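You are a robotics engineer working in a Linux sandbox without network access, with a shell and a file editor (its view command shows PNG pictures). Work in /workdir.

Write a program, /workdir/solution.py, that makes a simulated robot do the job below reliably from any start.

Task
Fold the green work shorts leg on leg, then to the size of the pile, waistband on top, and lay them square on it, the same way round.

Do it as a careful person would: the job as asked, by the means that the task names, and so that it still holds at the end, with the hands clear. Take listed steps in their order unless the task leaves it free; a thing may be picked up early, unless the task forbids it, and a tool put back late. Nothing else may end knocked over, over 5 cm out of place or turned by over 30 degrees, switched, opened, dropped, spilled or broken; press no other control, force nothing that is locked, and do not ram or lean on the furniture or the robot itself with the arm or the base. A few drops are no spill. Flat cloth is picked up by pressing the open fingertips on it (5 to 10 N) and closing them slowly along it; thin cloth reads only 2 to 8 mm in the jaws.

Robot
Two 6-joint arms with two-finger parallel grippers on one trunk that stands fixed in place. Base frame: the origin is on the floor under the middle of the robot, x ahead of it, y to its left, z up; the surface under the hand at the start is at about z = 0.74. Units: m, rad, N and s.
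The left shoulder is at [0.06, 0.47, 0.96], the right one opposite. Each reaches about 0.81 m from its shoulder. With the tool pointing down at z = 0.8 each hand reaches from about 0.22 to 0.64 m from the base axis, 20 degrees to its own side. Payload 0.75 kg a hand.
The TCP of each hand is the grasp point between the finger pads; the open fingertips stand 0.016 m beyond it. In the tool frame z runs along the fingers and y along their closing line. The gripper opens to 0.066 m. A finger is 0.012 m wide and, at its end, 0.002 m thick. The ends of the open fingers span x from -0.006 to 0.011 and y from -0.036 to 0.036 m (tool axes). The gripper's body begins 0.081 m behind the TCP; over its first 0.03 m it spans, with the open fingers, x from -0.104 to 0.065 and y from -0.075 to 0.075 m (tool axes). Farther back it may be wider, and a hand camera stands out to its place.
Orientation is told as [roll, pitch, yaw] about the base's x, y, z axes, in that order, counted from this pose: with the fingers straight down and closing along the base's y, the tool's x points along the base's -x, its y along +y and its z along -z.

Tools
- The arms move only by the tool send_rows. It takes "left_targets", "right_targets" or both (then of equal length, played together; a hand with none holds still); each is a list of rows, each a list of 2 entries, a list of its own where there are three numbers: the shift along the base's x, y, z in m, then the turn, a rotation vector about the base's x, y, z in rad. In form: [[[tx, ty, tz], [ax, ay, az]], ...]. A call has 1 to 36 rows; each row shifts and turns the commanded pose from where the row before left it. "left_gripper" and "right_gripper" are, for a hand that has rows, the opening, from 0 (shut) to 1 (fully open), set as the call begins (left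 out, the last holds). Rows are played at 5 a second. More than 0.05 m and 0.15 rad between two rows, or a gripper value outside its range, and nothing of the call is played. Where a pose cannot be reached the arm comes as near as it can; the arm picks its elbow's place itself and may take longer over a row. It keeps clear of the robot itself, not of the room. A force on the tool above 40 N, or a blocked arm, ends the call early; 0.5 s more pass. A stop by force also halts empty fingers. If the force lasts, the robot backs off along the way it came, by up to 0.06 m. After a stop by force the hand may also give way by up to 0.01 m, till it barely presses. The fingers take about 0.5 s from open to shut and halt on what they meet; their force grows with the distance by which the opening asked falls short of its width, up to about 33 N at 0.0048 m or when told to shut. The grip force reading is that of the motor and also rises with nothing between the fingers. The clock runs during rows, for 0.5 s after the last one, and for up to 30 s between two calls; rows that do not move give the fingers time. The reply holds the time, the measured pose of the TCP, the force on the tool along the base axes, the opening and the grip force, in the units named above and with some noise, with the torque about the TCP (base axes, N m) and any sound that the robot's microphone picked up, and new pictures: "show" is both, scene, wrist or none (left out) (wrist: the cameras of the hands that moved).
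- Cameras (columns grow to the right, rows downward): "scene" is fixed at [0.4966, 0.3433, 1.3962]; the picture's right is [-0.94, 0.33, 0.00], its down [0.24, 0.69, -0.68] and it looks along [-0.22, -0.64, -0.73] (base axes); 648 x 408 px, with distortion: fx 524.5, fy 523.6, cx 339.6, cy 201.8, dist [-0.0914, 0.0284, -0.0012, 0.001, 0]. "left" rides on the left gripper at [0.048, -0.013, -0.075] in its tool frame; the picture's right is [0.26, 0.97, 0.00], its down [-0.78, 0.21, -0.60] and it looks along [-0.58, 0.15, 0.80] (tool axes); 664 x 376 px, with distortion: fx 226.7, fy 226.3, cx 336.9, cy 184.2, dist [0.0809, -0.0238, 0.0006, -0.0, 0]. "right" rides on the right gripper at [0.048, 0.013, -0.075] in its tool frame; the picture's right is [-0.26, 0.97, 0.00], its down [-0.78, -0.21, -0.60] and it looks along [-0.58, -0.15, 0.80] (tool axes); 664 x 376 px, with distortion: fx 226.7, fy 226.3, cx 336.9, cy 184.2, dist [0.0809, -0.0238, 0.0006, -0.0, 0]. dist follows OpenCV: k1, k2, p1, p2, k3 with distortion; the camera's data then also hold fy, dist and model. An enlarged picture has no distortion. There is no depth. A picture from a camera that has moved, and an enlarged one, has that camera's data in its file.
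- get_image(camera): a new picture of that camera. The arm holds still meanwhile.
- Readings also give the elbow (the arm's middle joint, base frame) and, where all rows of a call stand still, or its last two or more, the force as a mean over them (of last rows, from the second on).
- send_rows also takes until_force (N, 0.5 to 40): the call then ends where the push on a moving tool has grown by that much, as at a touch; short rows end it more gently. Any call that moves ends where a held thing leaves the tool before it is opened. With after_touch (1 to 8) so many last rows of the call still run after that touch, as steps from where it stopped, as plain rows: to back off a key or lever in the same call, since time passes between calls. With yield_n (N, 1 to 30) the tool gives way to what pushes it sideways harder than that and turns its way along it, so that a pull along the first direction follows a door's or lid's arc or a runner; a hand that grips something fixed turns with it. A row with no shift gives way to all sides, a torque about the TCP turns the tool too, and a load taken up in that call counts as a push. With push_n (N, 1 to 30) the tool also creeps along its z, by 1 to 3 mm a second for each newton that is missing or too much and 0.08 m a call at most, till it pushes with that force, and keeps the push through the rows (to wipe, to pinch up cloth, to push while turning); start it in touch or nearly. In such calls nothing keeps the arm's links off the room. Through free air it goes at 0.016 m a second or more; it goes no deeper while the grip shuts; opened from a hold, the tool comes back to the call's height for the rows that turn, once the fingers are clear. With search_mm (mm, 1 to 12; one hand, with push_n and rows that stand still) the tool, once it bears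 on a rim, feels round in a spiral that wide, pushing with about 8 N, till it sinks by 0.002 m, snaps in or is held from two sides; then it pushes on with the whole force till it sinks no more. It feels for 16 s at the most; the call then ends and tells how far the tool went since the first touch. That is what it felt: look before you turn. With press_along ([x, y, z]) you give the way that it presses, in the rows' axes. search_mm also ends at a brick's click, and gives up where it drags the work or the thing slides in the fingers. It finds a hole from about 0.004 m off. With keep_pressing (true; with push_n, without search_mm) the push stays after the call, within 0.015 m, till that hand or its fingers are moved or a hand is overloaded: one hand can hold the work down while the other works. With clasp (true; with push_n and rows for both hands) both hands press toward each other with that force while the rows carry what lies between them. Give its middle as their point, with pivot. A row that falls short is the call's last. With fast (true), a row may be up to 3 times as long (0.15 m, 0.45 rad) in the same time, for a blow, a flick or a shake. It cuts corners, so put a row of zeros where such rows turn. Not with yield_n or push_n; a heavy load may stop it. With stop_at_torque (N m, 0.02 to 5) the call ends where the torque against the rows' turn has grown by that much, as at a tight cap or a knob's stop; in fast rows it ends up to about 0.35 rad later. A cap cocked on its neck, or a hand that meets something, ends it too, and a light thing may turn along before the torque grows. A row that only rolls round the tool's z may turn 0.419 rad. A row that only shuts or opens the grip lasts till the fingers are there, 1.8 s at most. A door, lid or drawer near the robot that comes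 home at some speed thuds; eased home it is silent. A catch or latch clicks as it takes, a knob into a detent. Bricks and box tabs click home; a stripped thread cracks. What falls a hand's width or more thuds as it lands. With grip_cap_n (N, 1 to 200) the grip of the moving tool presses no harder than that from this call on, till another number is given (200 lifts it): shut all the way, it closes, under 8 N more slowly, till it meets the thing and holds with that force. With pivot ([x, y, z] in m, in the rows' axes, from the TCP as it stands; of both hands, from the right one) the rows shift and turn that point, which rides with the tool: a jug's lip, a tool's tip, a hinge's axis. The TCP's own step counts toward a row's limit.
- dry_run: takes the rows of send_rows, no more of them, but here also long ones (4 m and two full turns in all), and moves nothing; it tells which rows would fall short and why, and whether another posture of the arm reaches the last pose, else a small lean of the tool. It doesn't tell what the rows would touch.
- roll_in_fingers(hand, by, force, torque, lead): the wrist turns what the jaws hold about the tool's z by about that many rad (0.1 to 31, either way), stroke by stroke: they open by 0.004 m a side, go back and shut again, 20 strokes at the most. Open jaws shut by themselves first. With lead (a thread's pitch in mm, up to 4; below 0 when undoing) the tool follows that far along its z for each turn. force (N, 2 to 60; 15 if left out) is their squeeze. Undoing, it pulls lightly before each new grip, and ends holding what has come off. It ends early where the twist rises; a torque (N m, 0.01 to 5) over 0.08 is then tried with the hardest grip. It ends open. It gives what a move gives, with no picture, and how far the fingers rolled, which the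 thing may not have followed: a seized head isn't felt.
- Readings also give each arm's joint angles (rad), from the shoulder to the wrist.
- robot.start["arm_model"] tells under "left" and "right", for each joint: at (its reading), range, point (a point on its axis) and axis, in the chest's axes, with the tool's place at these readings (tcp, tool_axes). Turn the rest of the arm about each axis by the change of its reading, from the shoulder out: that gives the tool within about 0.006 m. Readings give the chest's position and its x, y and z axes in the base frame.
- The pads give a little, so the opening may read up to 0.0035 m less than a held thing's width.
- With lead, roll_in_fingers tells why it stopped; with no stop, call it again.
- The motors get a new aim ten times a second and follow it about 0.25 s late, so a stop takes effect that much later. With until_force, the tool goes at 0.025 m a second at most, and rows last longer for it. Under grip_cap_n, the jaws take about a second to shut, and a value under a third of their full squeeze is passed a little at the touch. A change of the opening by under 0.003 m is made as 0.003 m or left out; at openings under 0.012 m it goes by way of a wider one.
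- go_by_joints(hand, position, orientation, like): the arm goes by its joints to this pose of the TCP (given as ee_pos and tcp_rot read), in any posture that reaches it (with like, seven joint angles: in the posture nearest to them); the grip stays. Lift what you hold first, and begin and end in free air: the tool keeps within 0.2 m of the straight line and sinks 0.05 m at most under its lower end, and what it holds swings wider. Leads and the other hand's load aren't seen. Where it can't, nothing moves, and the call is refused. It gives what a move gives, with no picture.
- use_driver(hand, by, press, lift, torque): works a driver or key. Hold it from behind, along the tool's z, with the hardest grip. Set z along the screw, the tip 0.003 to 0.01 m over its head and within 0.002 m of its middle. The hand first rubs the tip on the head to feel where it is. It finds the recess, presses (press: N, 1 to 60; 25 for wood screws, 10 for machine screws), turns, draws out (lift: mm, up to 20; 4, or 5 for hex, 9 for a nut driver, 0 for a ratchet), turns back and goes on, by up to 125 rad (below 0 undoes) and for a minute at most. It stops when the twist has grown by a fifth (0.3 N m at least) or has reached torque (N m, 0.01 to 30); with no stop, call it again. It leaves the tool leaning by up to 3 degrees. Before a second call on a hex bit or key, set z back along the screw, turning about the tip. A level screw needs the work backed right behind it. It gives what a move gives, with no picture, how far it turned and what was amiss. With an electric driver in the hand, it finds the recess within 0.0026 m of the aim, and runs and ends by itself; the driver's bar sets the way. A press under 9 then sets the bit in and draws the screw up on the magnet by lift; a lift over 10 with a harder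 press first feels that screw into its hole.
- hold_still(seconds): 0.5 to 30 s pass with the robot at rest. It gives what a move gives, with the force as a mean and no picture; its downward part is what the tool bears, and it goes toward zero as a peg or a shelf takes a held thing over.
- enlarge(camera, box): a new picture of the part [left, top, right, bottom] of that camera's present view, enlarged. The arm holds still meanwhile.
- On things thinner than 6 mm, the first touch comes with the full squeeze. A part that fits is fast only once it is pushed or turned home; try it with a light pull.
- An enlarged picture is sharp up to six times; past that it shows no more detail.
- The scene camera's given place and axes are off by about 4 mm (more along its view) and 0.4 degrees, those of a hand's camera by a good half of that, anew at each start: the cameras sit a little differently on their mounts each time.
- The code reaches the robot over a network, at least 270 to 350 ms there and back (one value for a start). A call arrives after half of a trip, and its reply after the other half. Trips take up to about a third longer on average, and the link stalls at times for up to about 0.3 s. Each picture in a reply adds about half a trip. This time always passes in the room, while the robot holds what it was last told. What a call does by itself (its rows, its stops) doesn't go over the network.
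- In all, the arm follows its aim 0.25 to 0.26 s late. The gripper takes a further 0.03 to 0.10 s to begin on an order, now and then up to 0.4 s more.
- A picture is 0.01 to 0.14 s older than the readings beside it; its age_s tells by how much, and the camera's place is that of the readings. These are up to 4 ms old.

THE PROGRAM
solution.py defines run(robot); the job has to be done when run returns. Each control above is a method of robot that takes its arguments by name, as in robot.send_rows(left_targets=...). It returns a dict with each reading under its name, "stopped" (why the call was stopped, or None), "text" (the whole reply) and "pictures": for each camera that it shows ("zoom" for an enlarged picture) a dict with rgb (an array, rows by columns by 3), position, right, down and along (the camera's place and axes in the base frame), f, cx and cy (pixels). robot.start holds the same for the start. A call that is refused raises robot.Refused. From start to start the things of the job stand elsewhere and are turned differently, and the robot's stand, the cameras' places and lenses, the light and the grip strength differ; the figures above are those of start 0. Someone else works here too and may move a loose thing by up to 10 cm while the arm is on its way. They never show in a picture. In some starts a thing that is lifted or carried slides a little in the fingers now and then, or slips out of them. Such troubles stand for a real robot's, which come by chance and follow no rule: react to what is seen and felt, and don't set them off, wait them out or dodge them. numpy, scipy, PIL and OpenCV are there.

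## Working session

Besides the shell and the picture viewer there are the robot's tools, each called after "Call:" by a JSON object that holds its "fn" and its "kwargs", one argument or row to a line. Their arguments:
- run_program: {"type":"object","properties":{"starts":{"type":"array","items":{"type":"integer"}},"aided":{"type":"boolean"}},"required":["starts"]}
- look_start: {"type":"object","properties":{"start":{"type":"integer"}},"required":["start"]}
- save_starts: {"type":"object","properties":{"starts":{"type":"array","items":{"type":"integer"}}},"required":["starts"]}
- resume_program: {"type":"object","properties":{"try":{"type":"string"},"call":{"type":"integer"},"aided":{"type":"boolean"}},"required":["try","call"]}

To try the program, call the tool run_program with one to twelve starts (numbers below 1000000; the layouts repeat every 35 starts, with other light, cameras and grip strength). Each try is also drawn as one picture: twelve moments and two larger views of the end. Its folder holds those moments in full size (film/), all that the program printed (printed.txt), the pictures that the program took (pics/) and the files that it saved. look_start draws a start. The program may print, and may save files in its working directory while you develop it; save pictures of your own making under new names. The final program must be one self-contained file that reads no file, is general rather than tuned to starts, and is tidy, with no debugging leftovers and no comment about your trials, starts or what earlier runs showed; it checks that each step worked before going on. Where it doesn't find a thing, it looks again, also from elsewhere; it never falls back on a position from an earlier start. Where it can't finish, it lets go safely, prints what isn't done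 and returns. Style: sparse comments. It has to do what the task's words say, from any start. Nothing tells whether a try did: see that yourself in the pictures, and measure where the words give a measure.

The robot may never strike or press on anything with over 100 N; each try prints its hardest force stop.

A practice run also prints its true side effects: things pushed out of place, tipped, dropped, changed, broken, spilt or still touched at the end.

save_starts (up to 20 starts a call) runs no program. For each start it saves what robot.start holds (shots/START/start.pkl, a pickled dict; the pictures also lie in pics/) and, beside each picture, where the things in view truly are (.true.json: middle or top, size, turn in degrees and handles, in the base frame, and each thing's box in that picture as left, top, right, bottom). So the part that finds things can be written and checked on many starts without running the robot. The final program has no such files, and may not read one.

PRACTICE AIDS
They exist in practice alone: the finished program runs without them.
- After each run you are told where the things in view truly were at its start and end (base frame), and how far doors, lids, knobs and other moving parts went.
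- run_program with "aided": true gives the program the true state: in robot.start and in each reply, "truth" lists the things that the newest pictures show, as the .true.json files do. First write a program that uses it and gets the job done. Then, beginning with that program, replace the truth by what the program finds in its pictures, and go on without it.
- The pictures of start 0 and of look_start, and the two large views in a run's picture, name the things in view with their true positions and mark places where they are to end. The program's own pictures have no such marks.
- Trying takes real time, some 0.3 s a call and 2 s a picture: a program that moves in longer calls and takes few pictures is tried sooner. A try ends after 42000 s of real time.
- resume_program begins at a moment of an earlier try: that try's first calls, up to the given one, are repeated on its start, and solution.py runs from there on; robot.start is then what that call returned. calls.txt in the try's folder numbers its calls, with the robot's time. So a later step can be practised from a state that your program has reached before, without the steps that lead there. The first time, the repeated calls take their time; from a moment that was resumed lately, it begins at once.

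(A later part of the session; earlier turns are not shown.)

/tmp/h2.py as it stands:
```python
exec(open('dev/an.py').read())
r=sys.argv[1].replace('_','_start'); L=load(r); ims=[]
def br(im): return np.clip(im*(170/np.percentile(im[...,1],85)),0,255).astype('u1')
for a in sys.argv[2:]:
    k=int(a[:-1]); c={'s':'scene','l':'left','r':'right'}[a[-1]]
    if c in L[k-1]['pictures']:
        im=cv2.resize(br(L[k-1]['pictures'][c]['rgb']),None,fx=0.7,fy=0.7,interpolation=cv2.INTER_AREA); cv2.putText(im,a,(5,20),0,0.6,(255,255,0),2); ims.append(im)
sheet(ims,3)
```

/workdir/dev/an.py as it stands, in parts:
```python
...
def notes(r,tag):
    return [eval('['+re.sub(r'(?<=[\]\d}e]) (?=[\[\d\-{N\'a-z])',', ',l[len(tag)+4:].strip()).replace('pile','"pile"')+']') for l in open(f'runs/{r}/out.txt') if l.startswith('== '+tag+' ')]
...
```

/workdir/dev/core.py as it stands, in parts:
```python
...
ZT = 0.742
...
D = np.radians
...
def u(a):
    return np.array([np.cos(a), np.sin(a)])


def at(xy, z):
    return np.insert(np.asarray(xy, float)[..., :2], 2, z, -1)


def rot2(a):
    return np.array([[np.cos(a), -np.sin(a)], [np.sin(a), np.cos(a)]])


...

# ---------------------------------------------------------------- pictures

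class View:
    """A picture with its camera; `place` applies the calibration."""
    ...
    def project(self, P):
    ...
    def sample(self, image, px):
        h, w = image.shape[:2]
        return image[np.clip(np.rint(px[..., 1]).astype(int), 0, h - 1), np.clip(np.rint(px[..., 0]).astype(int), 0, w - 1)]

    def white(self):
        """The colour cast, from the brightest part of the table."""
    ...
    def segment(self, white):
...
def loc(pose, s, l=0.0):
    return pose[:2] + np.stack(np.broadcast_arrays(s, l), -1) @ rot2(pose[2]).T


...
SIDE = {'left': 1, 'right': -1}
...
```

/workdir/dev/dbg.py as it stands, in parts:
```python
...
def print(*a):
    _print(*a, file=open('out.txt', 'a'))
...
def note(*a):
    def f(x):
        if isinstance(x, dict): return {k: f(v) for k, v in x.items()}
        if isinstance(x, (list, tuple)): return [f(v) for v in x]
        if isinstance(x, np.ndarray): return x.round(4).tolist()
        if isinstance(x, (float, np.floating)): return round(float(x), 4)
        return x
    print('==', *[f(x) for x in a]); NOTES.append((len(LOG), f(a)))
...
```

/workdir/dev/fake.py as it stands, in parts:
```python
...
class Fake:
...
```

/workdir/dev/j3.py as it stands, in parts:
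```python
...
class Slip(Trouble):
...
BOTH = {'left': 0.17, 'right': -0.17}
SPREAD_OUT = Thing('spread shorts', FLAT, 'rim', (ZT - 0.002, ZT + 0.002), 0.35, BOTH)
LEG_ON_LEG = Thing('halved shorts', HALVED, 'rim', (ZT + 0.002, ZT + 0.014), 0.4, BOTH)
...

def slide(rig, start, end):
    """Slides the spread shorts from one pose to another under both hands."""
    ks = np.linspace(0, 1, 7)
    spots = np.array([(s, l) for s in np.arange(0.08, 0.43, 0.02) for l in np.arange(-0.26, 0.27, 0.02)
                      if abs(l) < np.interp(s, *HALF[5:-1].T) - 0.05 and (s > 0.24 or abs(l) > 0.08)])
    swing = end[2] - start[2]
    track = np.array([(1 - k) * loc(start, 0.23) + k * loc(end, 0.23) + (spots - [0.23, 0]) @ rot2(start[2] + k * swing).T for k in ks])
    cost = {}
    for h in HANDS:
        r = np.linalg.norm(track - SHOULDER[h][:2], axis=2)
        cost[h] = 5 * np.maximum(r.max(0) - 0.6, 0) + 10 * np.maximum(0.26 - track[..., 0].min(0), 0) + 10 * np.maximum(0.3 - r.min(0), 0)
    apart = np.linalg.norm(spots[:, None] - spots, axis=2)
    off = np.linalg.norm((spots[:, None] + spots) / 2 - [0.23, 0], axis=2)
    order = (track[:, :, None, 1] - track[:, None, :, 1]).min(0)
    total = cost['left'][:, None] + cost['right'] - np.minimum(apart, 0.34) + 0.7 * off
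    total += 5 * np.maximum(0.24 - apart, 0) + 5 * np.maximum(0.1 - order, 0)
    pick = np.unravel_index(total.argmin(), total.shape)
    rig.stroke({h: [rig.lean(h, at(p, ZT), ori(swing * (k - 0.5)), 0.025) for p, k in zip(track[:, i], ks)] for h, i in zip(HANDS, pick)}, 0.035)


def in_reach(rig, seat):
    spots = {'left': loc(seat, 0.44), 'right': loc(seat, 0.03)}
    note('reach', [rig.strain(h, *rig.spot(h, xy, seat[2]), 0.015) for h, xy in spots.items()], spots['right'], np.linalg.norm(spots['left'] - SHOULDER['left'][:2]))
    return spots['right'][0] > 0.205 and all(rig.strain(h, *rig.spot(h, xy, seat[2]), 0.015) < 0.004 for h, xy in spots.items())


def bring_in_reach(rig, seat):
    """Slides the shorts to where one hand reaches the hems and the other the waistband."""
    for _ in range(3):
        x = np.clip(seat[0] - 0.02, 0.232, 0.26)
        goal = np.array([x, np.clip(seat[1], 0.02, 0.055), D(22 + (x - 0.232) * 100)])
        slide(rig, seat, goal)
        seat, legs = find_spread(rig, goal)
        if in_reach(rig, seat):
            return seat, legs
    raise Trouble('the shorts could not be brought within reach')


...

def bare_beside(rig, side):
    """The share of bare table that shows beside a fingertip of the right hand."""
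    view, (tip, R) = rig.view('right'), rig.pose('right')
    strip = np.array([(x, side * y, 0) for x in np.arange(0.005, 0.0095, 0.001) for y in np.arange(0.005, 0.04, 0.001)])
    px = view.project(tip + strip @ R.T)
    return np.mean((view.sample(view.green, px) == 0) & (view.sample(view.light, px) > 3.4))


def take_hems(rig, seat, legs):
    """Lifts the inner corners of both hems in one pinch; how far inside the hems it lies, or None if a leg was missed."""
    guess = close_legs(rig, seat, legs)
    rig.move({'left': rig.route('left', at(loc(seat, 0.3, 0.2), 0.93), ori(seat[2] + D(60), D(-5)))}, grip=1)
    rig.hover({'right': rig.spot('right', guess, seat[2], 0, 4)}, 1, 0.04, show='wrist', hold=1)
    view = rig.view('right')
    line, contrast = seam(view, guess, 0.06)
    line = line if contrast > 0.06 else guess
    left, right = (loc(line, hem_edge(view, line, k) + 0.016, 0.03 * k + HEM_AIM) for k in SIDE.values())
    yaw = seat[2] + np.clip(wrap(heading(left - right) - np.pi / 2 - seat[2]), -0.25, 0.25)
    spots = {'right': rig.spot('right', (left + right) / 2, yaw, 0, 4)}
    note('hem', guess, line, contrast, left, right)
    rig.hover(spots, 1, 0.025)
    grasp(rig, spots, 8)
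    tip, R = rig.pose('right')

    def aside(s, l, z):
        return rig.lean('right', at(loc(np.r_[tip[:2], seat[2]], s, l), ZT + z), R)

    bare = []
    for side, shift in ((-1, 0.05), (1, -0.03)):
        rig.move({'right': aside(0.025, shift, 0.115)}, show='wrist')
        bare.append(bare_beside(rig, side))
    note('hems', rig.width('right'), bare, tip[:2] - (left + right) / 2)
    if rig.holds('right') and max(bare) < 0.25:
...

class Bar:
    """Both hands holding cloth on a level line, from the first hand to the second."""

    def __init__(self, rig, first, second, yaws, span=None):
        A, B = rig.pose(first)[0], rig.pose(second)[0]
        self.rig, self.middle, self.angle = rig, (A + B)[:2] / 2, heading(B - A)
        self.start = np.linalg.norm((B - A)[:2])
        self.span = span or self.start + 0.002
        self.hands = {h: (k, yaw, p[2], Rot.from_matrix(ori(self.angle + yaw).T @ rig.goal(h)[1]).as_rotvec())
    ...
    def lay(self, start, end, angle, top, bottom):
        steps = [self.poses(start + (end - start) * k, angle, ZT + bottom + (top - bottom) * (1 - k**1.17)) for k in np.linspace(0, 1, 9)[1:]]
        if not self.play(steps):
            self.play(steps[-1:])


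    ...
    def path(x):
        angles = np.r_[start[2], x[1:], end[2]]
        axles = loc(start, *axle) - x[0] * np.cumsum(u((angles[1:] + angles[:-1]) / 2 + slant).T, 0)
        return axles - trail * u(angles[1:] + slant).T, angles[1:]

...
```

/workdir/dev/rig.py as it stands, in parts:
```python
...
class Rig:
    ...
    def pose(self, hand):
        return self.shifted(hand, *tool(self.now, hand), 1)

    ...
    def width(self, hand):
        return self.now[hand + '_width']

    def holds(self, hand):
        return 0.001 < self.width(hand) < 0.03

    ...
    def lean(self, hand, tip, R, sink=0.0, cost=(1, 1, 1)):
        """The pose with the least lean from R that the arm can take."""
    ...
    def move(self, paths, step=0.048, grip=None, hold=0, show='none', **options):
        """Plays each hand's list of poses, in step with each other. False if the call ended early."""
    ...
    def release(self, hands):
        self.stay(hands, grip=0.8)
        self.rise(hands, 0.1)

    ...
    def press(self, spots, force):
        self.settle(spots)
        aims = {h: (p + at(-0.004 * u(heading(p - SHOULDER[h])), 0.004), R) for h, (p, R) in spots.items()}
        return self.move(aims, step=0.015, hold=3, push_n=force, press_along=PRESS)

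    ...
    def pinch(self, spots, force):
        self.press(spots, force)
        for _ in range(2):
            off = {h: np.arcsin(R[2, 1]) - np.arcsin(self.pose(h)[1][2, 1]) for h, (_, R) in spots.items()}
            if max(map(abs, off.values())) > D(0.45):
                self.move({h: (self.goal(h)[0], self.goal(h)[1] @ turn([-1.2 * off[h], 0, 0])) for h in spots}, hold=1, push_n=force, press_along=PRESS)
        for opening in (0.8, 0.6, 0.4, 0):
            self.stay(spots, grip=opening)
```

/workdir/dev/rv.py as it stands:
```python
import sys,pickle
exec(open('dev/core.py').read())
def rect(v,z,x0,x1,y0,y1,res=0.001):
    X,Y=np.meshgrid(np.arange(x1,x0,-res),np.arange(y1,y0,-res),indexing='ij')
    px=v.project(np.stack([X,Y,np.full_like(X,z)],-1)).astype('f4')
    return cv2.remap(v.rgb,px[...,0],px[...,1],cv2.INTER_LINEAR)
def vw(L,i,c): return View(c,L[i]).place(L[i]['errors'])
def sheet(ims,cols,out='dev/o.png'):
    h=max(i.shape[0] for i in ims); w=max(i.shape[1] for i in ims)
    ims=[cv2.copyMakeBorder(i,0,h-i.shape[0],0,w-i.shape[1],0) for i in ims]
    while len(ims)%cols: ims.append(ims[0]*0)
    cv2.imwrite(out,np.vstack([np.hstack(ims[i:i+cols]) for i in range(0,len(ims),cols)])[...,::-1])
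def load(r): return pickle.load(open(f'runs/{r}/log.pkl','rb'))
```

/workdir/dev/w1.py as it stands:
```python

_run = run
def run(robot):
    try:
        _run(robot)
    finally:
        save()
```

Call:
{"fn": "run_program", "kwargs": {
  "starts": [34,24,25,19,33,15,22,30,5,0,23,27],
  "aided": true
}}

```text
start 34: the program ran to its end; ended at 45 s after 23 calls; force stops 0; side effects: ws shorts is still touched; picture: runs/020_start34/film.png
truly, at the start (base frame, m): green work shorts middle [0.455, 0.12, 0.743], its own corners (two of the hem, then the upper outer ends) [[0.219, 0.438, 0.746], [0.216, -0.196, 0.746], [0.696, -0.08, 0.747], [0.697, 0.313, 0.751]], the middle of its top edge [0.697, 0.119, 0.742], 100% lying open
truly, at the end (base frame, m): green work shorts middle [0.448, 0.144, 0.752], its own corners (two of the hem, then the upper outer ends) [[0.138, 0.227, 0.736], [0.25, -0.096, 0.755], [0.726, 0.029, 0.745], [0.597, 0.401, 0.75]], the middle of its top edge [0.679, 0.223, 0.742], 81% lying open

start 24: the program ran to its end; ended at 42 s after 22 calls; force stops 0; side effects: ws shorts is still touched; picture: runs/020_start24/film.png
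truly, at the start (base frame, m): green work shorts middle [0.518, 0.12, 0.743], its own corners (two of the hem, then the upper outer ends) [[0.28, 0.437, 0.746], [0.28, -0.197, 0.746], [0.76, -0.078, 0.747], [0.759, 0.315, 0.751]], the middle of its top edge [0.76, 0.12, 0.742], 100% lying open; folded work shorts middle [0.466, -0.44, 0.764], turned -88.0 degrees; folded work shorts middle [0.446, -0.443, 0.748], turned -91.0 degrees
truly, at the end (base frame, m): green work shorts middle [0.474, 0.152, 0.75], its own corners (two of the hem, then the upper outer ends) [[0.184, 0.214, 0.689], [0.294, -0.1, 0.756], [0.759, 0.057, 0.745], [0.602, 0.418, 0.751]], the middle of its top edge [0.699, 0.248, 0.742], 81% lying open

start 25: the program ran to its end; ended at 42 s after 23 calls; force stops 0; side effects: ws shorts is still touched; picture: runs/020_start25/film.png
truly, at the start (base frame, m): green work shorts middle [0.461, 0.129, 0.743], its own corners (two of the hem, then the upper outer ends) [[0.237, 0.456, 0.747], [0.21, -0.178, 0.747], [0.694, -0.079, 0.747], [0.71, 0.313, 0.751]], the middle of its top edge [0.703, 0.119, 0.742], 100% lying open
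truly, at the end (base frame, m): green work shorts middle [0.446, 0.139, 0.751], its own corners (two of the hem, then the upper outer ends) [[0.136, 0.217, 0.732], [0.25, -0.108, 0.755], [0.724, 0.027, 0.745], [0.591, 0.397, 0.75]], the middle of its top edge [0.678, 0.221, 0.742], 81% lying open

start 19: the program ran to its end; ended at 43 s after 22 calls; force stops 0; side effects: ws shorts is still touched; picture: runs/020_start19/film.png
truly, at the start (base frame, m): green work shorts middle [0.518, 0.12, 0.743], its own corners (two of the hem, then the upper outer ends) [[0.28, 0.437, 0.746], [0.28, -0.197, 0.746], [0.76, -0.079, 0.747], [0.759, 0.314, 0.751]], the middle of its top edge [0.76, 0.12, 0.742], 100% lying open
truly, at the end (base frame, m): green work shorts middle [0.474, 0.153, 0.751], its own corners (two of the hem, then the upper outer ends) [[0.185, 0.215, 0.692], [0.286, -0.091, 0.755], [0.753, 0.052, 0.745], [0.607, 0.417, 0.75]], the middle of its top edge [0.701, 0.245, 0.742], 80% lying open

start 33: the program ran to its end; ended at 78 s after 46 calls; force stops 0; side effects: none; picture: runs/020_start33/film.png
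truly, at the start (base frame, m): green work shorts middle [0.418, 0.12, 0.743], its own corners (two of the hem, then the upper outer ends) [[0.18, 0.437, 0.746], [0.18, -0.197, 0.746], [0.66, -0.079, 0.747], [0.659, 0.314, 0.751]], the middle of its top edge [0.66, 0.12, 0.742], 100% lying open
truly, at the end (base frame, m): green work shorts middle [0.465, 0.137, 0.746], its own corners (two of the hem, then the upper outer ends) [[0.122, 0.346, 0.742], [0.588, -0.183, 0.742], [0.688, -0.017, 0.745], [0.613, 0.37, 0.75]], the middle of its top edge [0.652, 0.179, 0.742], 81% lying open

start 15: the program ran to its end; ended at 43 s after 23 calls; force stops 0; side effects: ws shorts is still touched; picture: runs/020_start15/film.png
truly, at the start (base frame, m): green work shorts middle [0.418, -0.03, 0.743], its own corners (two of the hem, then the upper outer ends) [[0.18, 0.287, 0.746], [0.18, -0.347, 0.746], [0.659, -0.229, 0.747], [0.659, 0.164, 0.751]], the middle of its top edge [0.66, -0.03, 0.742], 100% lying open; folded work shorts middle [0.388, -0.557, 0.764], turned -86.0 degrees; folded work shorts middle [0.369, -0.558, 0.748], turned -89.0 degrees
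truly, at the end (base frame, m): green work shorts middle [0.433, 0.095, 0.752], its own corners (two of the hem, then the upper outer ends) [[0.133, 0.171, 0.754], [0.216, -0.115, 0.755], [0.699, -0.033, 0.745], [0.592, 0.345, 0.751]], the middle of its top edge [0.668, 0.164, 0.742], 78% lying open

start 22: the program ran to its end; ended at 77 s after 42 calls; force stops 0; side effects: ws shorts is still touched; picture: runs/020_start22/film.png
truly, at the start (base frame, m): green work shorts middle [0.468, 0.07, 0.743], its own corners (two of the hem, then the upper outer ends) [[0.23, 0.387, 0.746], [0.23, -0.247, 0.746], [0.71, -0.128, 0.747], [0.709, 0.265, 0.751]], the middle of its top edge [0.71, 0.07, 0.742], 100% lying open
truly, at the end (base frame, m): green work shorts middle [0.429, 0.156, 0.753], its own corners (two of the hem, then the upper outer ends) [[0.135, 0.212, 0.729], [0.225, -0.094, 0.742], [0.701, 0.04, 0.745], [0.577, 0.413, 0.751]], the middle of its top edge [0.659, 0.235, 0.742], 80% lying open

start 30: the program ran to its end; ended at 88 s after 44 calls; force stops 0; side effects: ws shorts is still touched; picture: runs/020_start30/film.png
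truly, at the start (base frame, m): green work shorts middle [0.468, 0.07, 0.743], its own corners (two of the hem, then the upper outer ends) [[0.23, 0.387, 0.746], [0.23, -0.247, 0.746], [0.709, -0.129, 0.747], [0.709, 0.264, 0.751]], the middle of its top edge [0.71, 0.07, 0.742], 100% lying open
truly, at the end (base frame, m): green work shorts middle [0.454, 0.135, 0.751], its own corners (two of the hem, then the upper outer ends) [[0.14, 0.207, 0.746], [0.265, -0.116, 0.754], [0.736, 0.029, 0.745], [0.595, 0.397, 0.75]], the middle of its top edge [0.68, 0.22, 0.742], 82% lying open

start 5: the program ran to its end; ended at 86 s after 45 calls; force stops 0; side effects: ws shorts is still touched; picture: runs/020_start5/film.png
truly, at the start (base frame, m): green work shorts middle [0.418, 0.02, 0.743], its own corners (two of the hem, then the upper outer ends) [[0.18, 0.337, 0.746], [0.18, -0.297, 0.746], [0.659, -0.179, 0.747], [0.659, 0.214, 0.751]], the middle of its top edge [0.66, 0.02, 0.742], 100% lying open; folded work shorts middle [0.479, -0.518, 0.764], turned -70.0 degrees; folded work shorts middle [0.455, -0.512, 0.748], turned -72.0 degrees
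truly, at the end (base frame, m): green work shorts middle [0.43, 0.11, 0.753], its own corners (two of the hem, then the upper outer ends) [[0.129, 0.212, 0.742], [0.208, -0.103, 0.755], [0.694, -0.031, 0.745], [0.602, 0.352, 0.75]], the middle of its top edge [0.666, 0.166, 0.742], 80% lying open

start 0: the program ran to its end; ended at 86 s after 43 calls; force stops 0; side effects: ws shorts is still touched; picture: runs/020_start0/film.png
truly, at the start (base frame, m): green work shorts middle [0.468, -0.08, 0.743], its own corners (two of the hem, then the upper outer ends) [[0.23, 0.237, 0.746], [0.23, -0.397, 0.746], [0.709, -0.279, 0.747], [0.709, 0.114, 0.751]], the middle of its top edge [0.71, -0.08, 0.742], 100% lying open
truly, at the end (base frame, m): green work shorts middle [0.427, 0.109, 0.752], its own corners (two of the hem, then the upper outer ends) [[0.133, 0.172, 0.698], [0.232, -0.124, 0.745], [0.709, 0.005, 0.744], [0.563, 0.37, 0.75]], the middle of its top edge [0.655, 0.197, 0.742], 79% lying open

start 23: the program ran to its end; ended at 86 s after 44 calls; force stops 0; side effects: ws shorts is still touched; picture: runs/020_start23/film.png
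truly, at the start (base frame, m): green work shorts middle [0.418, -0.03, 0.743], its own corners (two of the hem, then the upper outer ends) [[0.18, 0.287, 0.746], [0.18, -0.347, 0.746], [0.659, -0.229, 0.747], [0.659, 0.164, 0.751]], the middle of its top edge [0.66, -0.03, 0.742], 100% lying open
truly, at the end (base frame, m): green work shorts middle [0.436, 0.112, 0.752], its own corners (two of the hem, then the upper outer ends) [[0.139, 0.203, 0.755], [0.218, -0.102, 0.751], [0.7, -0.027, 0.745], [0.603, 0.354, 0.751]], the middle of its top edge [0.672, 0.171, 0.742], 79% lying open

start 27: the program ran to its end; ended at 92 s after 45 calls; force stops 0; side effects: ws shorts is still touched; picture: runs/020_start27/film.png
truly, at the start (base frame, m): green work shorts middle [0.418, 0.02, 0.743], its own corners (two of the hem, then the upper outer ends) [[0.18, 0.337, 0.746], [0.18, -0.297, 0.746], [0.66, -0.178, 0.747], [0.659, 0.215, 0.751]], the middle of its top edge [0.66, 0.02, 0.742], 100% lying open
truly, at the end (base frame, m): green work shorts middle [0.44, 0.082, 0.753], its own corners (two of the hem, then the upper outer ends) [[0.144, 0.131, 0.754], [0.232, -0.135, 0.742], [0.712, -0.032, 0.745], [0.585, 0.34, 0.751]], the middle of its top edge [0.669, 0.163, 0.742], 76% lying open
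```

```bash
cd /workdir; cat > /tmp/h5.py <<'E'
exec(open('dev/an.py').read())
mm=lambda x:np.round(1000*np.array(x)).astype(int).tolist()
def br(im): return np.clip(im*(170/np.percentile(im[...,1],85)),0,255).astype('u1')
ims=[]
for n in sys.argv[2:]:
    r=sys.argv[1]+'_start'+n; L=load(r); NN=pickle.load(open(f'runs/{r}/notes.pkl','rb'))
    H=[(i,a) for i,a in NN if a[0]=='hem']; S=[(i,a) for i,a in NN if a[0]=='shut']
    print(n,[a[1:] for i,a in NN if a[0]=='hems'],[round(a[3][0],2) for i,a in NN if a[0]=='find'])
    for (i,h),(j,s) in zip(H,S):
        seat=np.array(s[3]); g=lambda q:(np.array(q)[:2]-seat[:2])@rot2(seat[2]); print('    ',s[1],mm(g(h[4])),mm(g(h[5])),round(np.degrees(h[2][2]-seat[2])),h[3],L[j]['right_width'])
        for k in (i-1,j+1):
            im=cv2.resize(br(L[k]['pictures']['right']['rgb'][0:240,120:540]),None,fx=0.66,fy=0.66,interpolation=cv2.INTER_AREA); cv2.putText(im,f'{n} {s[1]}',(5,20),0,0.6,(255,255,0),2); ims.append(im)
sheet(ims,6)
E
python3 /tmp/h5.py 020 34 24 25 19 15 33 22 30 5 0 23 27;  grep -h '^==\|Not' runs/020_start33/out.txt | cut -c1-180
```

```text
34 [[0.0034, [0.0686, 0.0229]]] [0.55]
     0 [35, 39] [37, -21] -1 0.1176 0.0034
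24 [[0.0039, [0.0857, 0.0571]]] [0.61]
     0 [35, 30] [38, -30] -1 0.2133 0.0039
25 [[0.0035, [0.0, 0.0]]] [0.53]
     0 [30, 30] [35, -30] -1 0.2099 0.0035
19 [[0.0038, [0.0, 0.0]]] [0.55]
     0 [30, 36] [37, -24] -2 0.1738 0.0038
15 [[0.0037, [0.0, 0.0]]] [0.53]
     0 [40, 25] [36, -36] 1 0.2691 0.0037
33 [] [0.46, 0.43, 0.41]
22 [[0.0052, [0.0171, 0.0343]]] [0.74, 0.38]
     0.02 [38, 49] [37, -11] 0 0.2762 0.003
     0 [21, 32] [35, -28] 0 0.2487 0.0052
30 [[0.0039, [0.04, 0.0286]]] [0.77, 0.38]
     -0.02 [39, 10] [35, -50] 1 0.2768 0.0039
     0 [37, 23] [38, -37] 3 0.0905 0.0039
5 [[0.0034, [0.0171, 0.0]]] [0.48, 0.31, 0.39]
     0.02 [42, 48] [31, -12] 1 0.248 0.0034
     0 [32, 35] [35, -25] -2 0.2154 0.0034
0 [[0.0076, [0.0, 0.0]]] [0.71, 0.4]
     -0.02 [39, 7] [35, -53] 1 0.2839 0.0039
     0 [15, 26] [33, -35] -1 0.2127 0.0076
23 [[0.0043, [0.0229, 0.0114]]] [0.59, 0.31, 0.4]
     0.02 [41, 48] [30, -12] 1 0.2949 0.0029
     0 [33, 35] [32, -25] -7 0.2053 0.0043
27 [[0.0068, [0.04, 0.0686]]] [0.56, 0.33, 0.39]
     -0.02 [36, 11] [30, -49] -1 0.2087 0.0076
     0 [35, 34] [29, -26] -2 0.1774 0.0068
== find spread shorts [0.1857, 0.0932, 0.1781] [0.4602, 0.5366]
== flat [0.1846, 0.0968, 0.1689] [0.5797, 0.6059] [0.1911, 0.0936, 0.1678] [0.3327, 0.7778] [0.2183, 0.0446, 0.4503] [0.7388, 0.8595]
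== reach [0.0, 0.0065] [0.2142, 0.1018] 0.6335
== find spread shorts [0.1864, 0.089, 0.1887] [0.4312, 0.6435]
== flat [0.1845, 0.0955, 0.169] [0.5328, 0.5805] [0.1942, 0.0887, 0.1818] [0.3367, 0.8116] [0.2214, -0.0139, 0.5455] [0.2102, 0.2222]
== reach [0.0, 0.0053] [0.214, 0.1006] 0.6339
== find spread shorts [0.1871, 0.0841, 0.203] [0.4104, 0.6809]
== flat [0.1855, 0.0905, 0.186] [0.5389, 0.525] [0.1984, 0.0841, 0.1947] [0.3347, 0.8143] [0.1835, -0.0159, 0.1232] [0.0612, 0.1802]
== reach [0.0, 0.0008] [0.2149, 0.096] 0.6325
== hem [0.2218, 0.0973, 0.186] [0.2149, 0.1343, 0.4026] 0.0719 [0.2043, 0.1668] [0.2214, 0.1088]
Not done the cloth could not be pinched
```

View /workdir/dev/o.png

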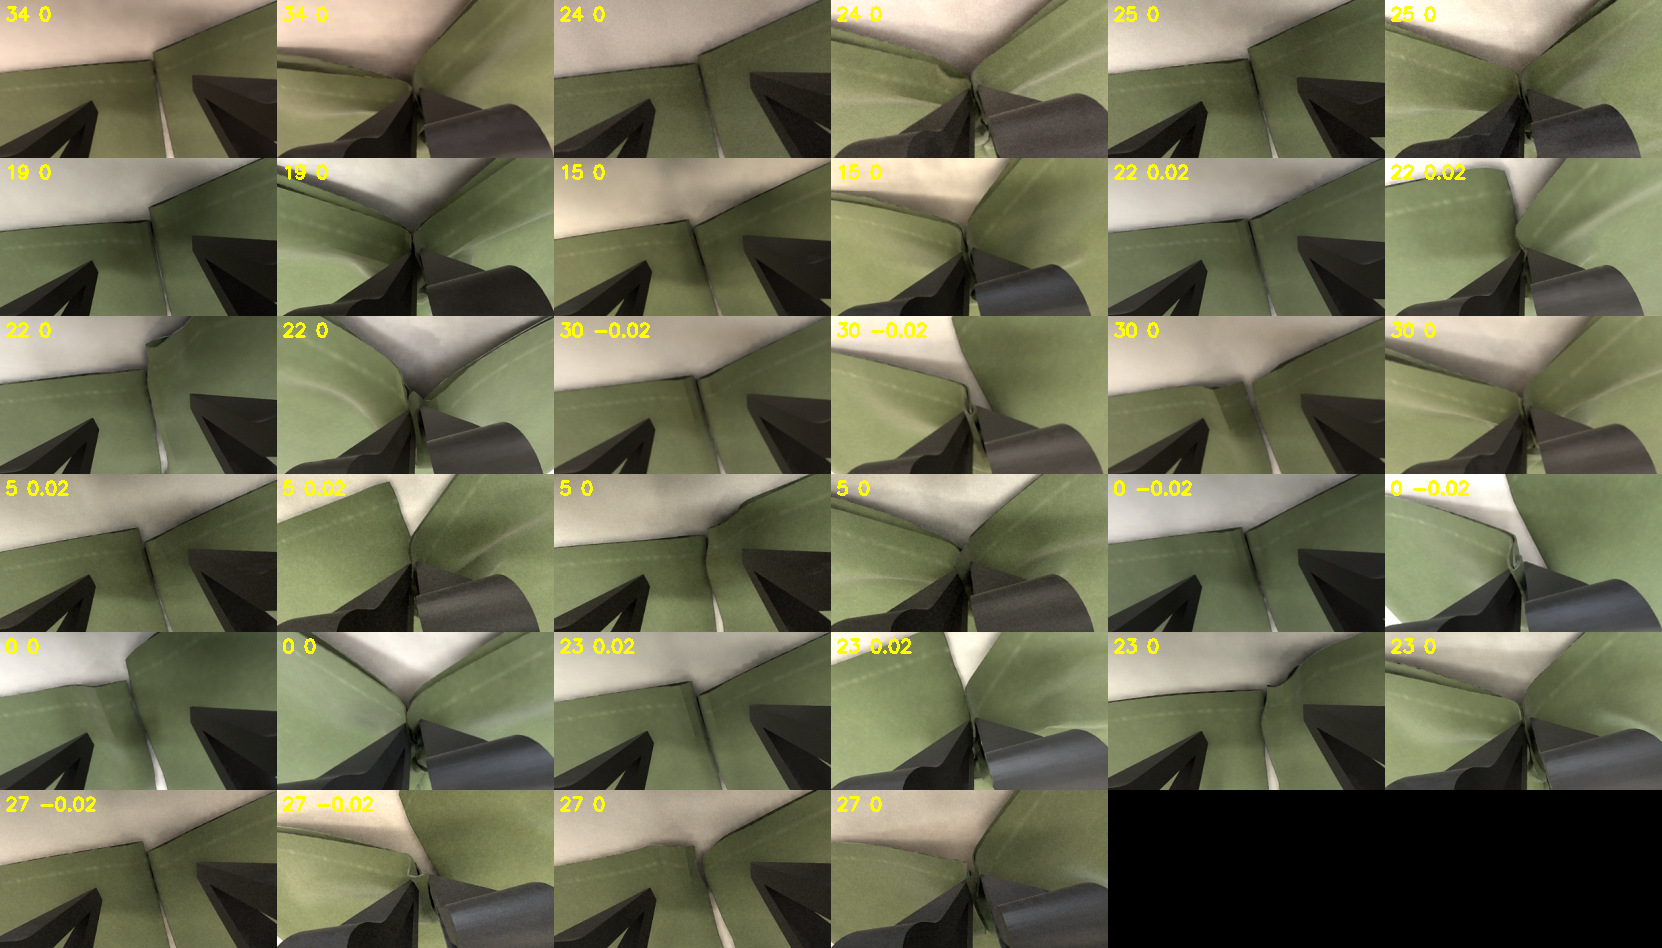

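```bash
cd /workdir; grep -A2 'press<stroke\|stroke<slide' runs/020_start33/out.txt | head -14 | cut -c1-160; grep '    T' runs/020_start33/out.txt | head -4 | cut -c1-170; grep -A2 'press<stroke\|stroke<slide' runs/020_start5/out.txt | head -6 | cut -c1-160; python3 /tmp/h2.py 020_33 1s 1l 6s 6l 6r 11s
```

```text
[3 press<stroke] t=7.9 wall=48  
    l [0.439 0.319 0.745] [-11.1   0.4   0.2] err [ 2.  0. -1.] [-0.2 -0.4 -0.1] F [-0.4, 0.8, 11.5] Tx 0.06 w 0.0
    r [ 0.378 -0.085  0.744] [-11.4   0.5   0.6] err [ 2.  0. -2.] [-0.6 -0.5  0.2] F [-0.9, -1.9, 11.4] Tx 0.07 w 0.0
[4 stroke<slide] t=9.7 wall=113  
    l [0.403 0.336 0.745] [11.5  0.8  0.1] err [ 5. -2.  8.] [-0.1 -0.8 -0.2] F [12.2, -4.2, 6.0] Tx -0.05 w 0.0
    r [ 0.487 -0.053  0.745] [10.8  2.8  1.8] err [-6.  3.  9.] [-0.3  0.4  0.4] F [-17.9, -16.7, 7.7] Tx -0.18 w 0.0
--
[8 press<stroke] t=18.1 wall=215  
    l [0.405 0.339 0.745] [-6.6  0.4 -0.3] err [ 1. -0. -1.] [ 0.3 -0.4  0.4] F [1.6, 0.1, 12.0] Tx -0.13 w 0.0
    r [ 0.414 -0.069  0.744] [-6.4  0.4  0.6] err [ 1.  1. -2.] [-0.6 -0.4  0.3] F [2.8, 3.1, 11.3] Tx 0.16 w 0.0
[9 stroke<slide] t=19.6 wall=266  
    l [0.402 0.339 0.745] [ 5.9  0.3 -0.3] err [4. 1. 8.] [ 0.3 -0.3  0.3] F [11.8, -0.5, 5.5] Tx -0.01 w 0.0
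    r [ 0.487 -0.054  0.745] [6.  2.6 2. ] err [-6.  1.  9.] [-0.2  0.5  0.2] F [-15.9, -12.9, 8.1] Tx 0.23 w 0.0
--
    T [[0.18, 0.437, 0.746], [0.18, -0.197, 0.746], [0.66, -0.079, 0.747], [0.659, 0.314, 0.751]] neck [0.66, 0.12, 0.742] top 0.758 open 1.0
    T [[0.149, 0.412, 0.745], [0.358, -0.238, 0.742], [0.686, -0.02, 0.745], [0.619, 0.369, 0.75]] neck [0.653, 0.176, 0.742] top 0.785 open 0.94
    T [[0.145, 0.406, 0.745], [0.488, -0.229, 0.742], [0.687, -0.019, 0.745], [0.617, 0.37, 0.75]] neck [0.653, 0.177, 0.742] top 0.774 open 0.88
    T [[0.142, 0.399, 0.745], [0.588, -0.183, 0.742], [0.688, -0.017, 0.745], [0.615, 0.371, 0.75]] neck [0.652, 0.179, 0.742] top 0.794 open 0.82
[3 press<stroke] t=7.9 wall=38  
    l [0.422 0.225 0.743] [-11.    0.2  -0.1] err [ 1.  1. -3.] [ 0.1 -0.2  0. ] F [0.1, 1.0, 10.4] Tx -0.07 w 0.0
    r [ 0.402 -0.181  0.742] [-11.1   0.4   0.2] err [ 0.  0. -4.] [-0.2 -0.4  0.1] F [-3.9, -2.5, 9.2] Tx 0.21 w 0.0
[4 stroke<slide] t=9.7 wall=98  
    l [0.382 0.291 0.742] [10.7  0.5 -0.4] err [ 3. -5.  7.] [ 0.4 -0.5  0.2] F [9.9, -8.2, 6.4] Tx -0.01 w 0.0
    r [ 0.51  -0.085  0.742] [10.3  1.5  0.9] err [-1. -3.  8.] [-0.1  0.2  0.7] F [-15.6, -12.9, 7.0] Tx -0.08 w 0.0
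```

View /workdir/dev/o.png

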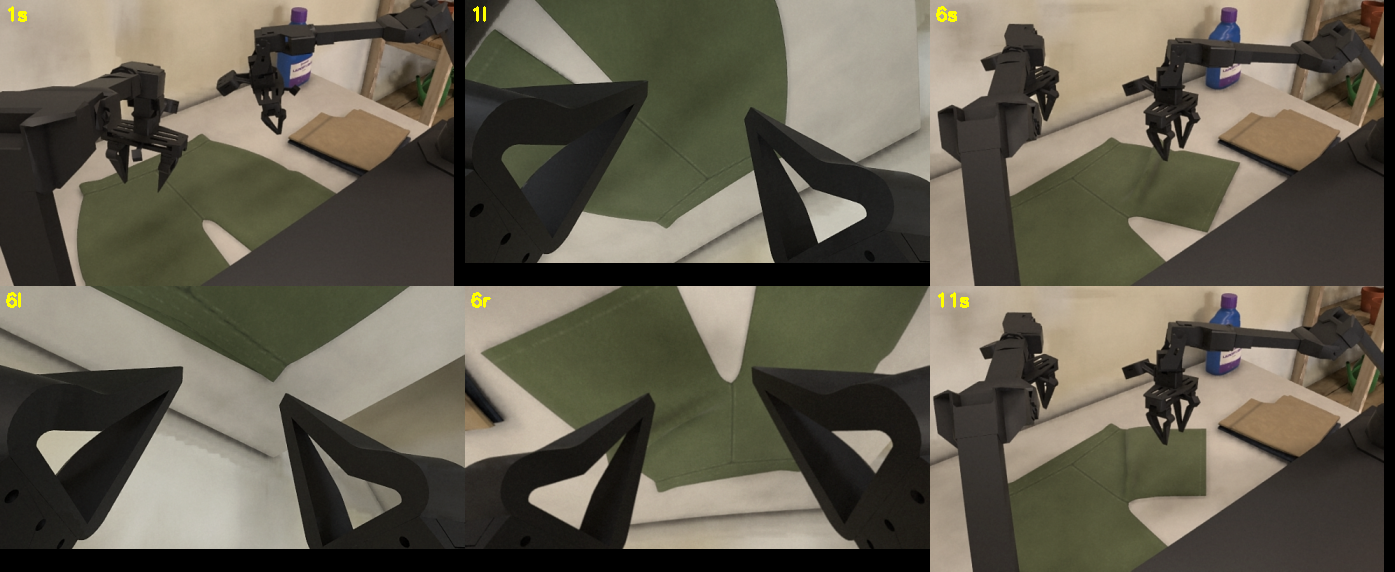

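```bash
cd /workdir; python3 - <<'E'
import json,glob,numpy as np,collections
c=collections.defaultdict(list)
for n in range(35):
    t=[t for f in glob.glob(f'shots/{n}/pics/*.true.json') for t in json.load(open(f))['things'] if t['name'].startswith('green')][0]
    o=np.array(t['own_corners']); m=o[:2].mean(0); d=o[0]-o[1]
    c[(round(m[0],2),round(m[1],2),round(np.degrees(np.arctan2(-d[0],d[1]))))].append(n)
for k in sorted(c): print([float(x) for x in k],c[k])
E
```

```text
[0.18, -0.03, 0.0] [4, 11, 15, 21, 23]
[0.18, 0.02, 0.0] [2, 3, 5, 6, 7, 8, 9, 14, 18, 20, 27, 29, 31, 32]
[0.18, 0.07, 0.0] [12, 16]
[0.18, 0.12, 0.0] [33]
[0.21, 0.1, -3.0] [13]
[0.22, 0.12, 0.0] [34]
[0.22, 0.14, -2.0] [25]
[0.23, -0.08, 0.0] [0]
[0.23, 0.02, 0.0] [28]
[0.23, 0.07, 0.0] [22, 30]
[0.23, 0.07, 1.0] [1]
[0.23, 0.12, 0.0] [10]
[0.23, 0.14, -2.0] [26]
[0.28, 0.12, 0.0] [17, 19, 24]
```

```bash
cd /workdir; cat > /tmp/h6.py <<'E'
exec(open('dev/an.py').read())
for n in sys.argv[2:]:
    r=sys.argv[1]+'_start'+n; L=load(r); NN=pickle.load(open(f'runs/{r}/notes.pkl','rb')); W=View('right',L[0]).white()
    for j,s in [(i,a) for i,a in NN if a[0]=='shut']:
        base=np.r_[s[2][:2],s[3][2]]; out=[]
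        for k in (j,j+1):
            v=vw(L,k,'right').segment(W)
            for s0,s1 in ((-0.008,0.004),(0.0,0.012),(0.008,0.02)):
                out.append([round(float(1-v.sample(v.green,v.project(at(loc(base,np.arange(s0,s1,0.002)[:,None],side*np.arange(0.012,0.036,0.002)),ZT))).mean()),1) for side in(1,-1)])
        print(n.rjust(2),str(s[1]).rjust(5),out)
E
python3 /tmp/h6.py 020 34 24 25 19 15 22 30 5 0 23 27 | sort -k2,2n
```

```text
 0 -0.02 [[0.0, 1.0], [0.0, 1.0], [0.0, 0.7], [0.0, 1.0], [0.0, 1.0], [0.0, 1.0]]
27 -0.02 [[0.0, 1.0], [0.0, 1.0], [0.0, 0.6], [0.0, 1.0], [0.0, 1.0], [0.0, 1.0]]
30 -0.02 [[0.0, 1.0], [0.0, 1.0], [0.0, 0.9], [0.0, 1.0], [0.0, 1.0], [0.0, 1.0]]
 0     0 [[1.0, 1.0], [0.8, 1.0], [0.2, 1.0], [1.0, 1.0], [1.0, 1.0], [1.0, 1.0]]
 5     0 [[1.0, 1.0], [0.9, 1.0], [0.4, 0.9], [1.0, 1.0], [1.0, 1.0], [0.9, 1.0]]
15     0 [[1.0, 1.0], [0.9, 1.0], [0.5, 0.9], [1.0, 1.0], [1.0, 1.0], [1.0, 1.0]]
19     0 [[1.0, 1.0], [1.0, 1.0], [0.8, 0.8], [1.0, 1.0], [1.0, 1.0], [1.0, 1.0]]
22     0 [[1.0, 0.9], [1.0, 0.5], [0.7, 0.2], [1.0, 1.0], [1.0, 1.0], [1.0, 1.0]]
23     0 [[1.0, 1.0], [0.9, 1.0], [0.4, 0.9], [1.0, 1.0], [1.0, 1.0], [1.0, 1.0]]
24     0 [[0.9, 0.9], [0.3, 0.4], [0.0, 0.0], [1.0, 1.0], [1.0, 1.0], [0.9, 1.0]]
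25     0 [[1.0, 1.0], [1.0, 1.0], [1.0, 1.0], [1.0, 1.0], [1.0, 1.0], [1.0, 1.0]]
27     0 [[1.0, 1.0], [1.0, 1.0], [0.6, 1.0], [1.0, 1.0], [1.0, 1.0], [1.0, 1.0]]
30     0 [[1.0, 1.0], [1.0, 1.0], [1.0, 1.0], [1.0, 1.0], [1.0, 1.0], [1.0, 1.0]]
34     0 [[0.9, 1.0], [0.2, 0.9], [0.0, 0.5], [1.0, 1.0], [1.0, 1.0], [0.9, 1.0]]
 5  0.02 [[1.0, 0.0], [0.7, 0.0], [0.2, 0.0], [1.0, 0.0], [1.0, 0.0], [1.0, 0.0]]
22  0.02 [[0.9, 0.1], [0.3, 0.0], [0.0, 0.0], [1.0, 0.0], [1.0, 0.0], [1.0, 0.0]]
23  0.02 [[1.0, 0.0], [0.9, 0.0], [0.4, 0.0], [1.0, 0.0], [1.0, 0.0], [1.0, 0.0]]
```

```bash
cd /workdir; python3 - <<'E'
s=open('dev/j3.py').read()
s=s.replace('''def slide(rig, start, end):
    """Slides the spread shorts from one pose to another under both hands."""''','''def slide(rig, start, end, level):
    """Slides the spread shorts from one pose to another under both hands, which press about that far up from the hems."""''')
s=s.replace("off = np.linalg.norm((spots[:, None] + spots) / 2 - [0.23, 0], axis=2)","off = np.linalg.norm((spots[:, None] + spots) / 2 - [level, 0], axis=2)")
s=s.replace('''    for _ in range(3):
        x = np.clip(seat[0] - 0.02, 0.232, 0.26)
        goal = np.array([x, np.clip(seat[1], 0.02, 0.055), D(22 + (x - 0.232) * 100)])
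        slide(rig, seat, goal)
''','''    for _ in range(2):
        x = np.clip(seat[0] - 0.02, 0.232, 0.26)
        goal = np.array([x, np.clip(seat[1], 0.02, 0.055), D(22 + (x - 0.232) * 100)])
        if seat[0] < 0.205:
            ahead = np.array([0.235, (seat[1] + goal[1]) / 2, seat[2]])
            slide(rig, seat, ahead, 0.34)
            seat = ahead
        slide(rig, seat, goal, 0.23)
''')
s=s.replace("0.015) < 0.004 for h","0.015) < 0.008 for h")
s=s.replace("(ZT - 0.002, ZT + 0.002), 0.35, BOTH)","(ZT - 0.002, ZT + 0.002), 0.27, BOTH)")
a=s.index('def bare_beside'); b=s.index('def take_hems')
s=s[:a]+s[b:]
a=s.index('    def aside(s, l, z):'); b=s.index('class Bar:')
s=s[:a]+'''    place = np.r_[tip[:2], seat[2]]

    def along(s, z):
        return rig.lean('right', at(loc(place, s), ZT + z), R)

    # A leg that was missed stays where its corner lay.
    rig.move({'right': along(0.05, 0.08)}, show='wrist')
    view = rig.view('right')
    corners = [loc(place, np.arange(0, 0.012, 0.002)[:, None], k * np.arange(0.012, 0.04, 0.002)) for k in SIDE.values()]
    stayed = [view.sample(view.green, view.project(at(corner, ZT))).mean() for corner in corners]
    note('hems', rig.width('right'), stayed, tip[:2] - (left + right) / 2)
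    if rig.holds('right') and max(stayed) < 0.5:
        rig.move({'right': along(0.01, 0.1)})
        return 0.016 + (tip[:2] - (left + right) / 2) @ u(seat[2])
    rig.move({'right': along(-0.012, 0.02)})
    rig.press({'right': along(-0.008, 0.002)}, 3)
    rig.release(['right'])


'''+s[b:]
s=s.replace("    tip, R = rig.pose('right')\n\n    place","    tip, R = rig.pose('right')\n    place")
open('dev/j3.py','w').write(s)
E
python3 dev/build.py dev/core.py dev/rig.py dev/dbg.py dev/j3.py dev/w1.py
cat > /tmp/f6.py <<'E'
import sys; sys.path.insert(0,'dev')
from fake import *
g={}; exec(open('solution.py').read(),g); D=np.radians
for p in ([.18,-.03,0],[.18,.02,0],[.18,.07,0],[.18,.12,0],[.21,.1,-.05],[.23,.07,0]):
    g['print']=lambda *a:None; rig=g['Rig'](Fake(g,0)); seat=np.array(p); sl=g['slide']
    def slide(rig,a,b,lv,sl=sl):
        st=rig.stroke
        def stroke(paths,step):
            print('   ',{h[0]:((q[0][0][:2]-a[:2])@g['rot2'](a[2])).round(2).tolist()+[g['angs'](q[-1][1]).round().tolist()] for h,q in paths.items()},end=''); st(paths,step)
        rig.stroke=stroke; sl(rig,a,b,lv); rig.stroke=st
    g['slide']=slide; g['find_spread']=lambda rig,q:(q,0); print(p,end=''); g['bring_in_reach'](rig,seat); g['slide']=sl; print()
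E
python3 /tmp/f6.py
```

```text
[0.18, -0.03, 0]    {'l': [0.34, 0.18, [-0.0, 2.0, -1.0]], 'r': [0.34, -0.18, [0.0, 1.0, 0.0]]}    {'l': [0.24, 0.2, [11.0, -0.0, 0.0]], 'r': [0.22, -0.2, [11.0, 2.0, 2.0]]}
[0.18, 0.02, 0]    {'l': [0.34, 0.2, [-0.0, -0.0, 0.0]], 'r': [0.34, -0.2, [0.0, 2.0, 1.0]]}    {'l': [0.24, 0.2, [11.0, -0.0, 0.0]], 'r': [0.22, -0.2, [11.0, 2.0, 2.0]]}
[0.18, 0.07, 0]    {'l': [0.38, 0.18, [-0.0, 4.0, -2.0]], 'r': [0.3, -0.18, [0.0, 1.0, 1.0]]}    {'l': [0.26, 0.2, [11.0, -0.0, 0.0]], 'r': [0.2, -0.2, [11.0, 3.0, 2.0]]}
[0.18, 0.12, 0]    {'l': [0.38, 0.18, [-0.0, 2.0, -1.0]], 'r': [0.28, -0.18, [0.0, 2.0, 1.0]]}    {'l': [0.26, 0.2, [11.0, -0.0, 0.0]], 'r': [0.2, -0.2, [11.0, 3.0, 2.0]]}
[0.21, 0.1, -0.05]    {'l': [0.26, 0.2, [12.0, -0.0, 0.0]], 'r': [0.2, -0.2, [12.0, 4.0, 2.0]]}
[0.23, 0.07, 0]    {'l': [0.26, 0.2, [11.0, -0.0, 0.0]], 'r': [0.2, -0.2, [11.0, 3.0, 2.0]]}
```

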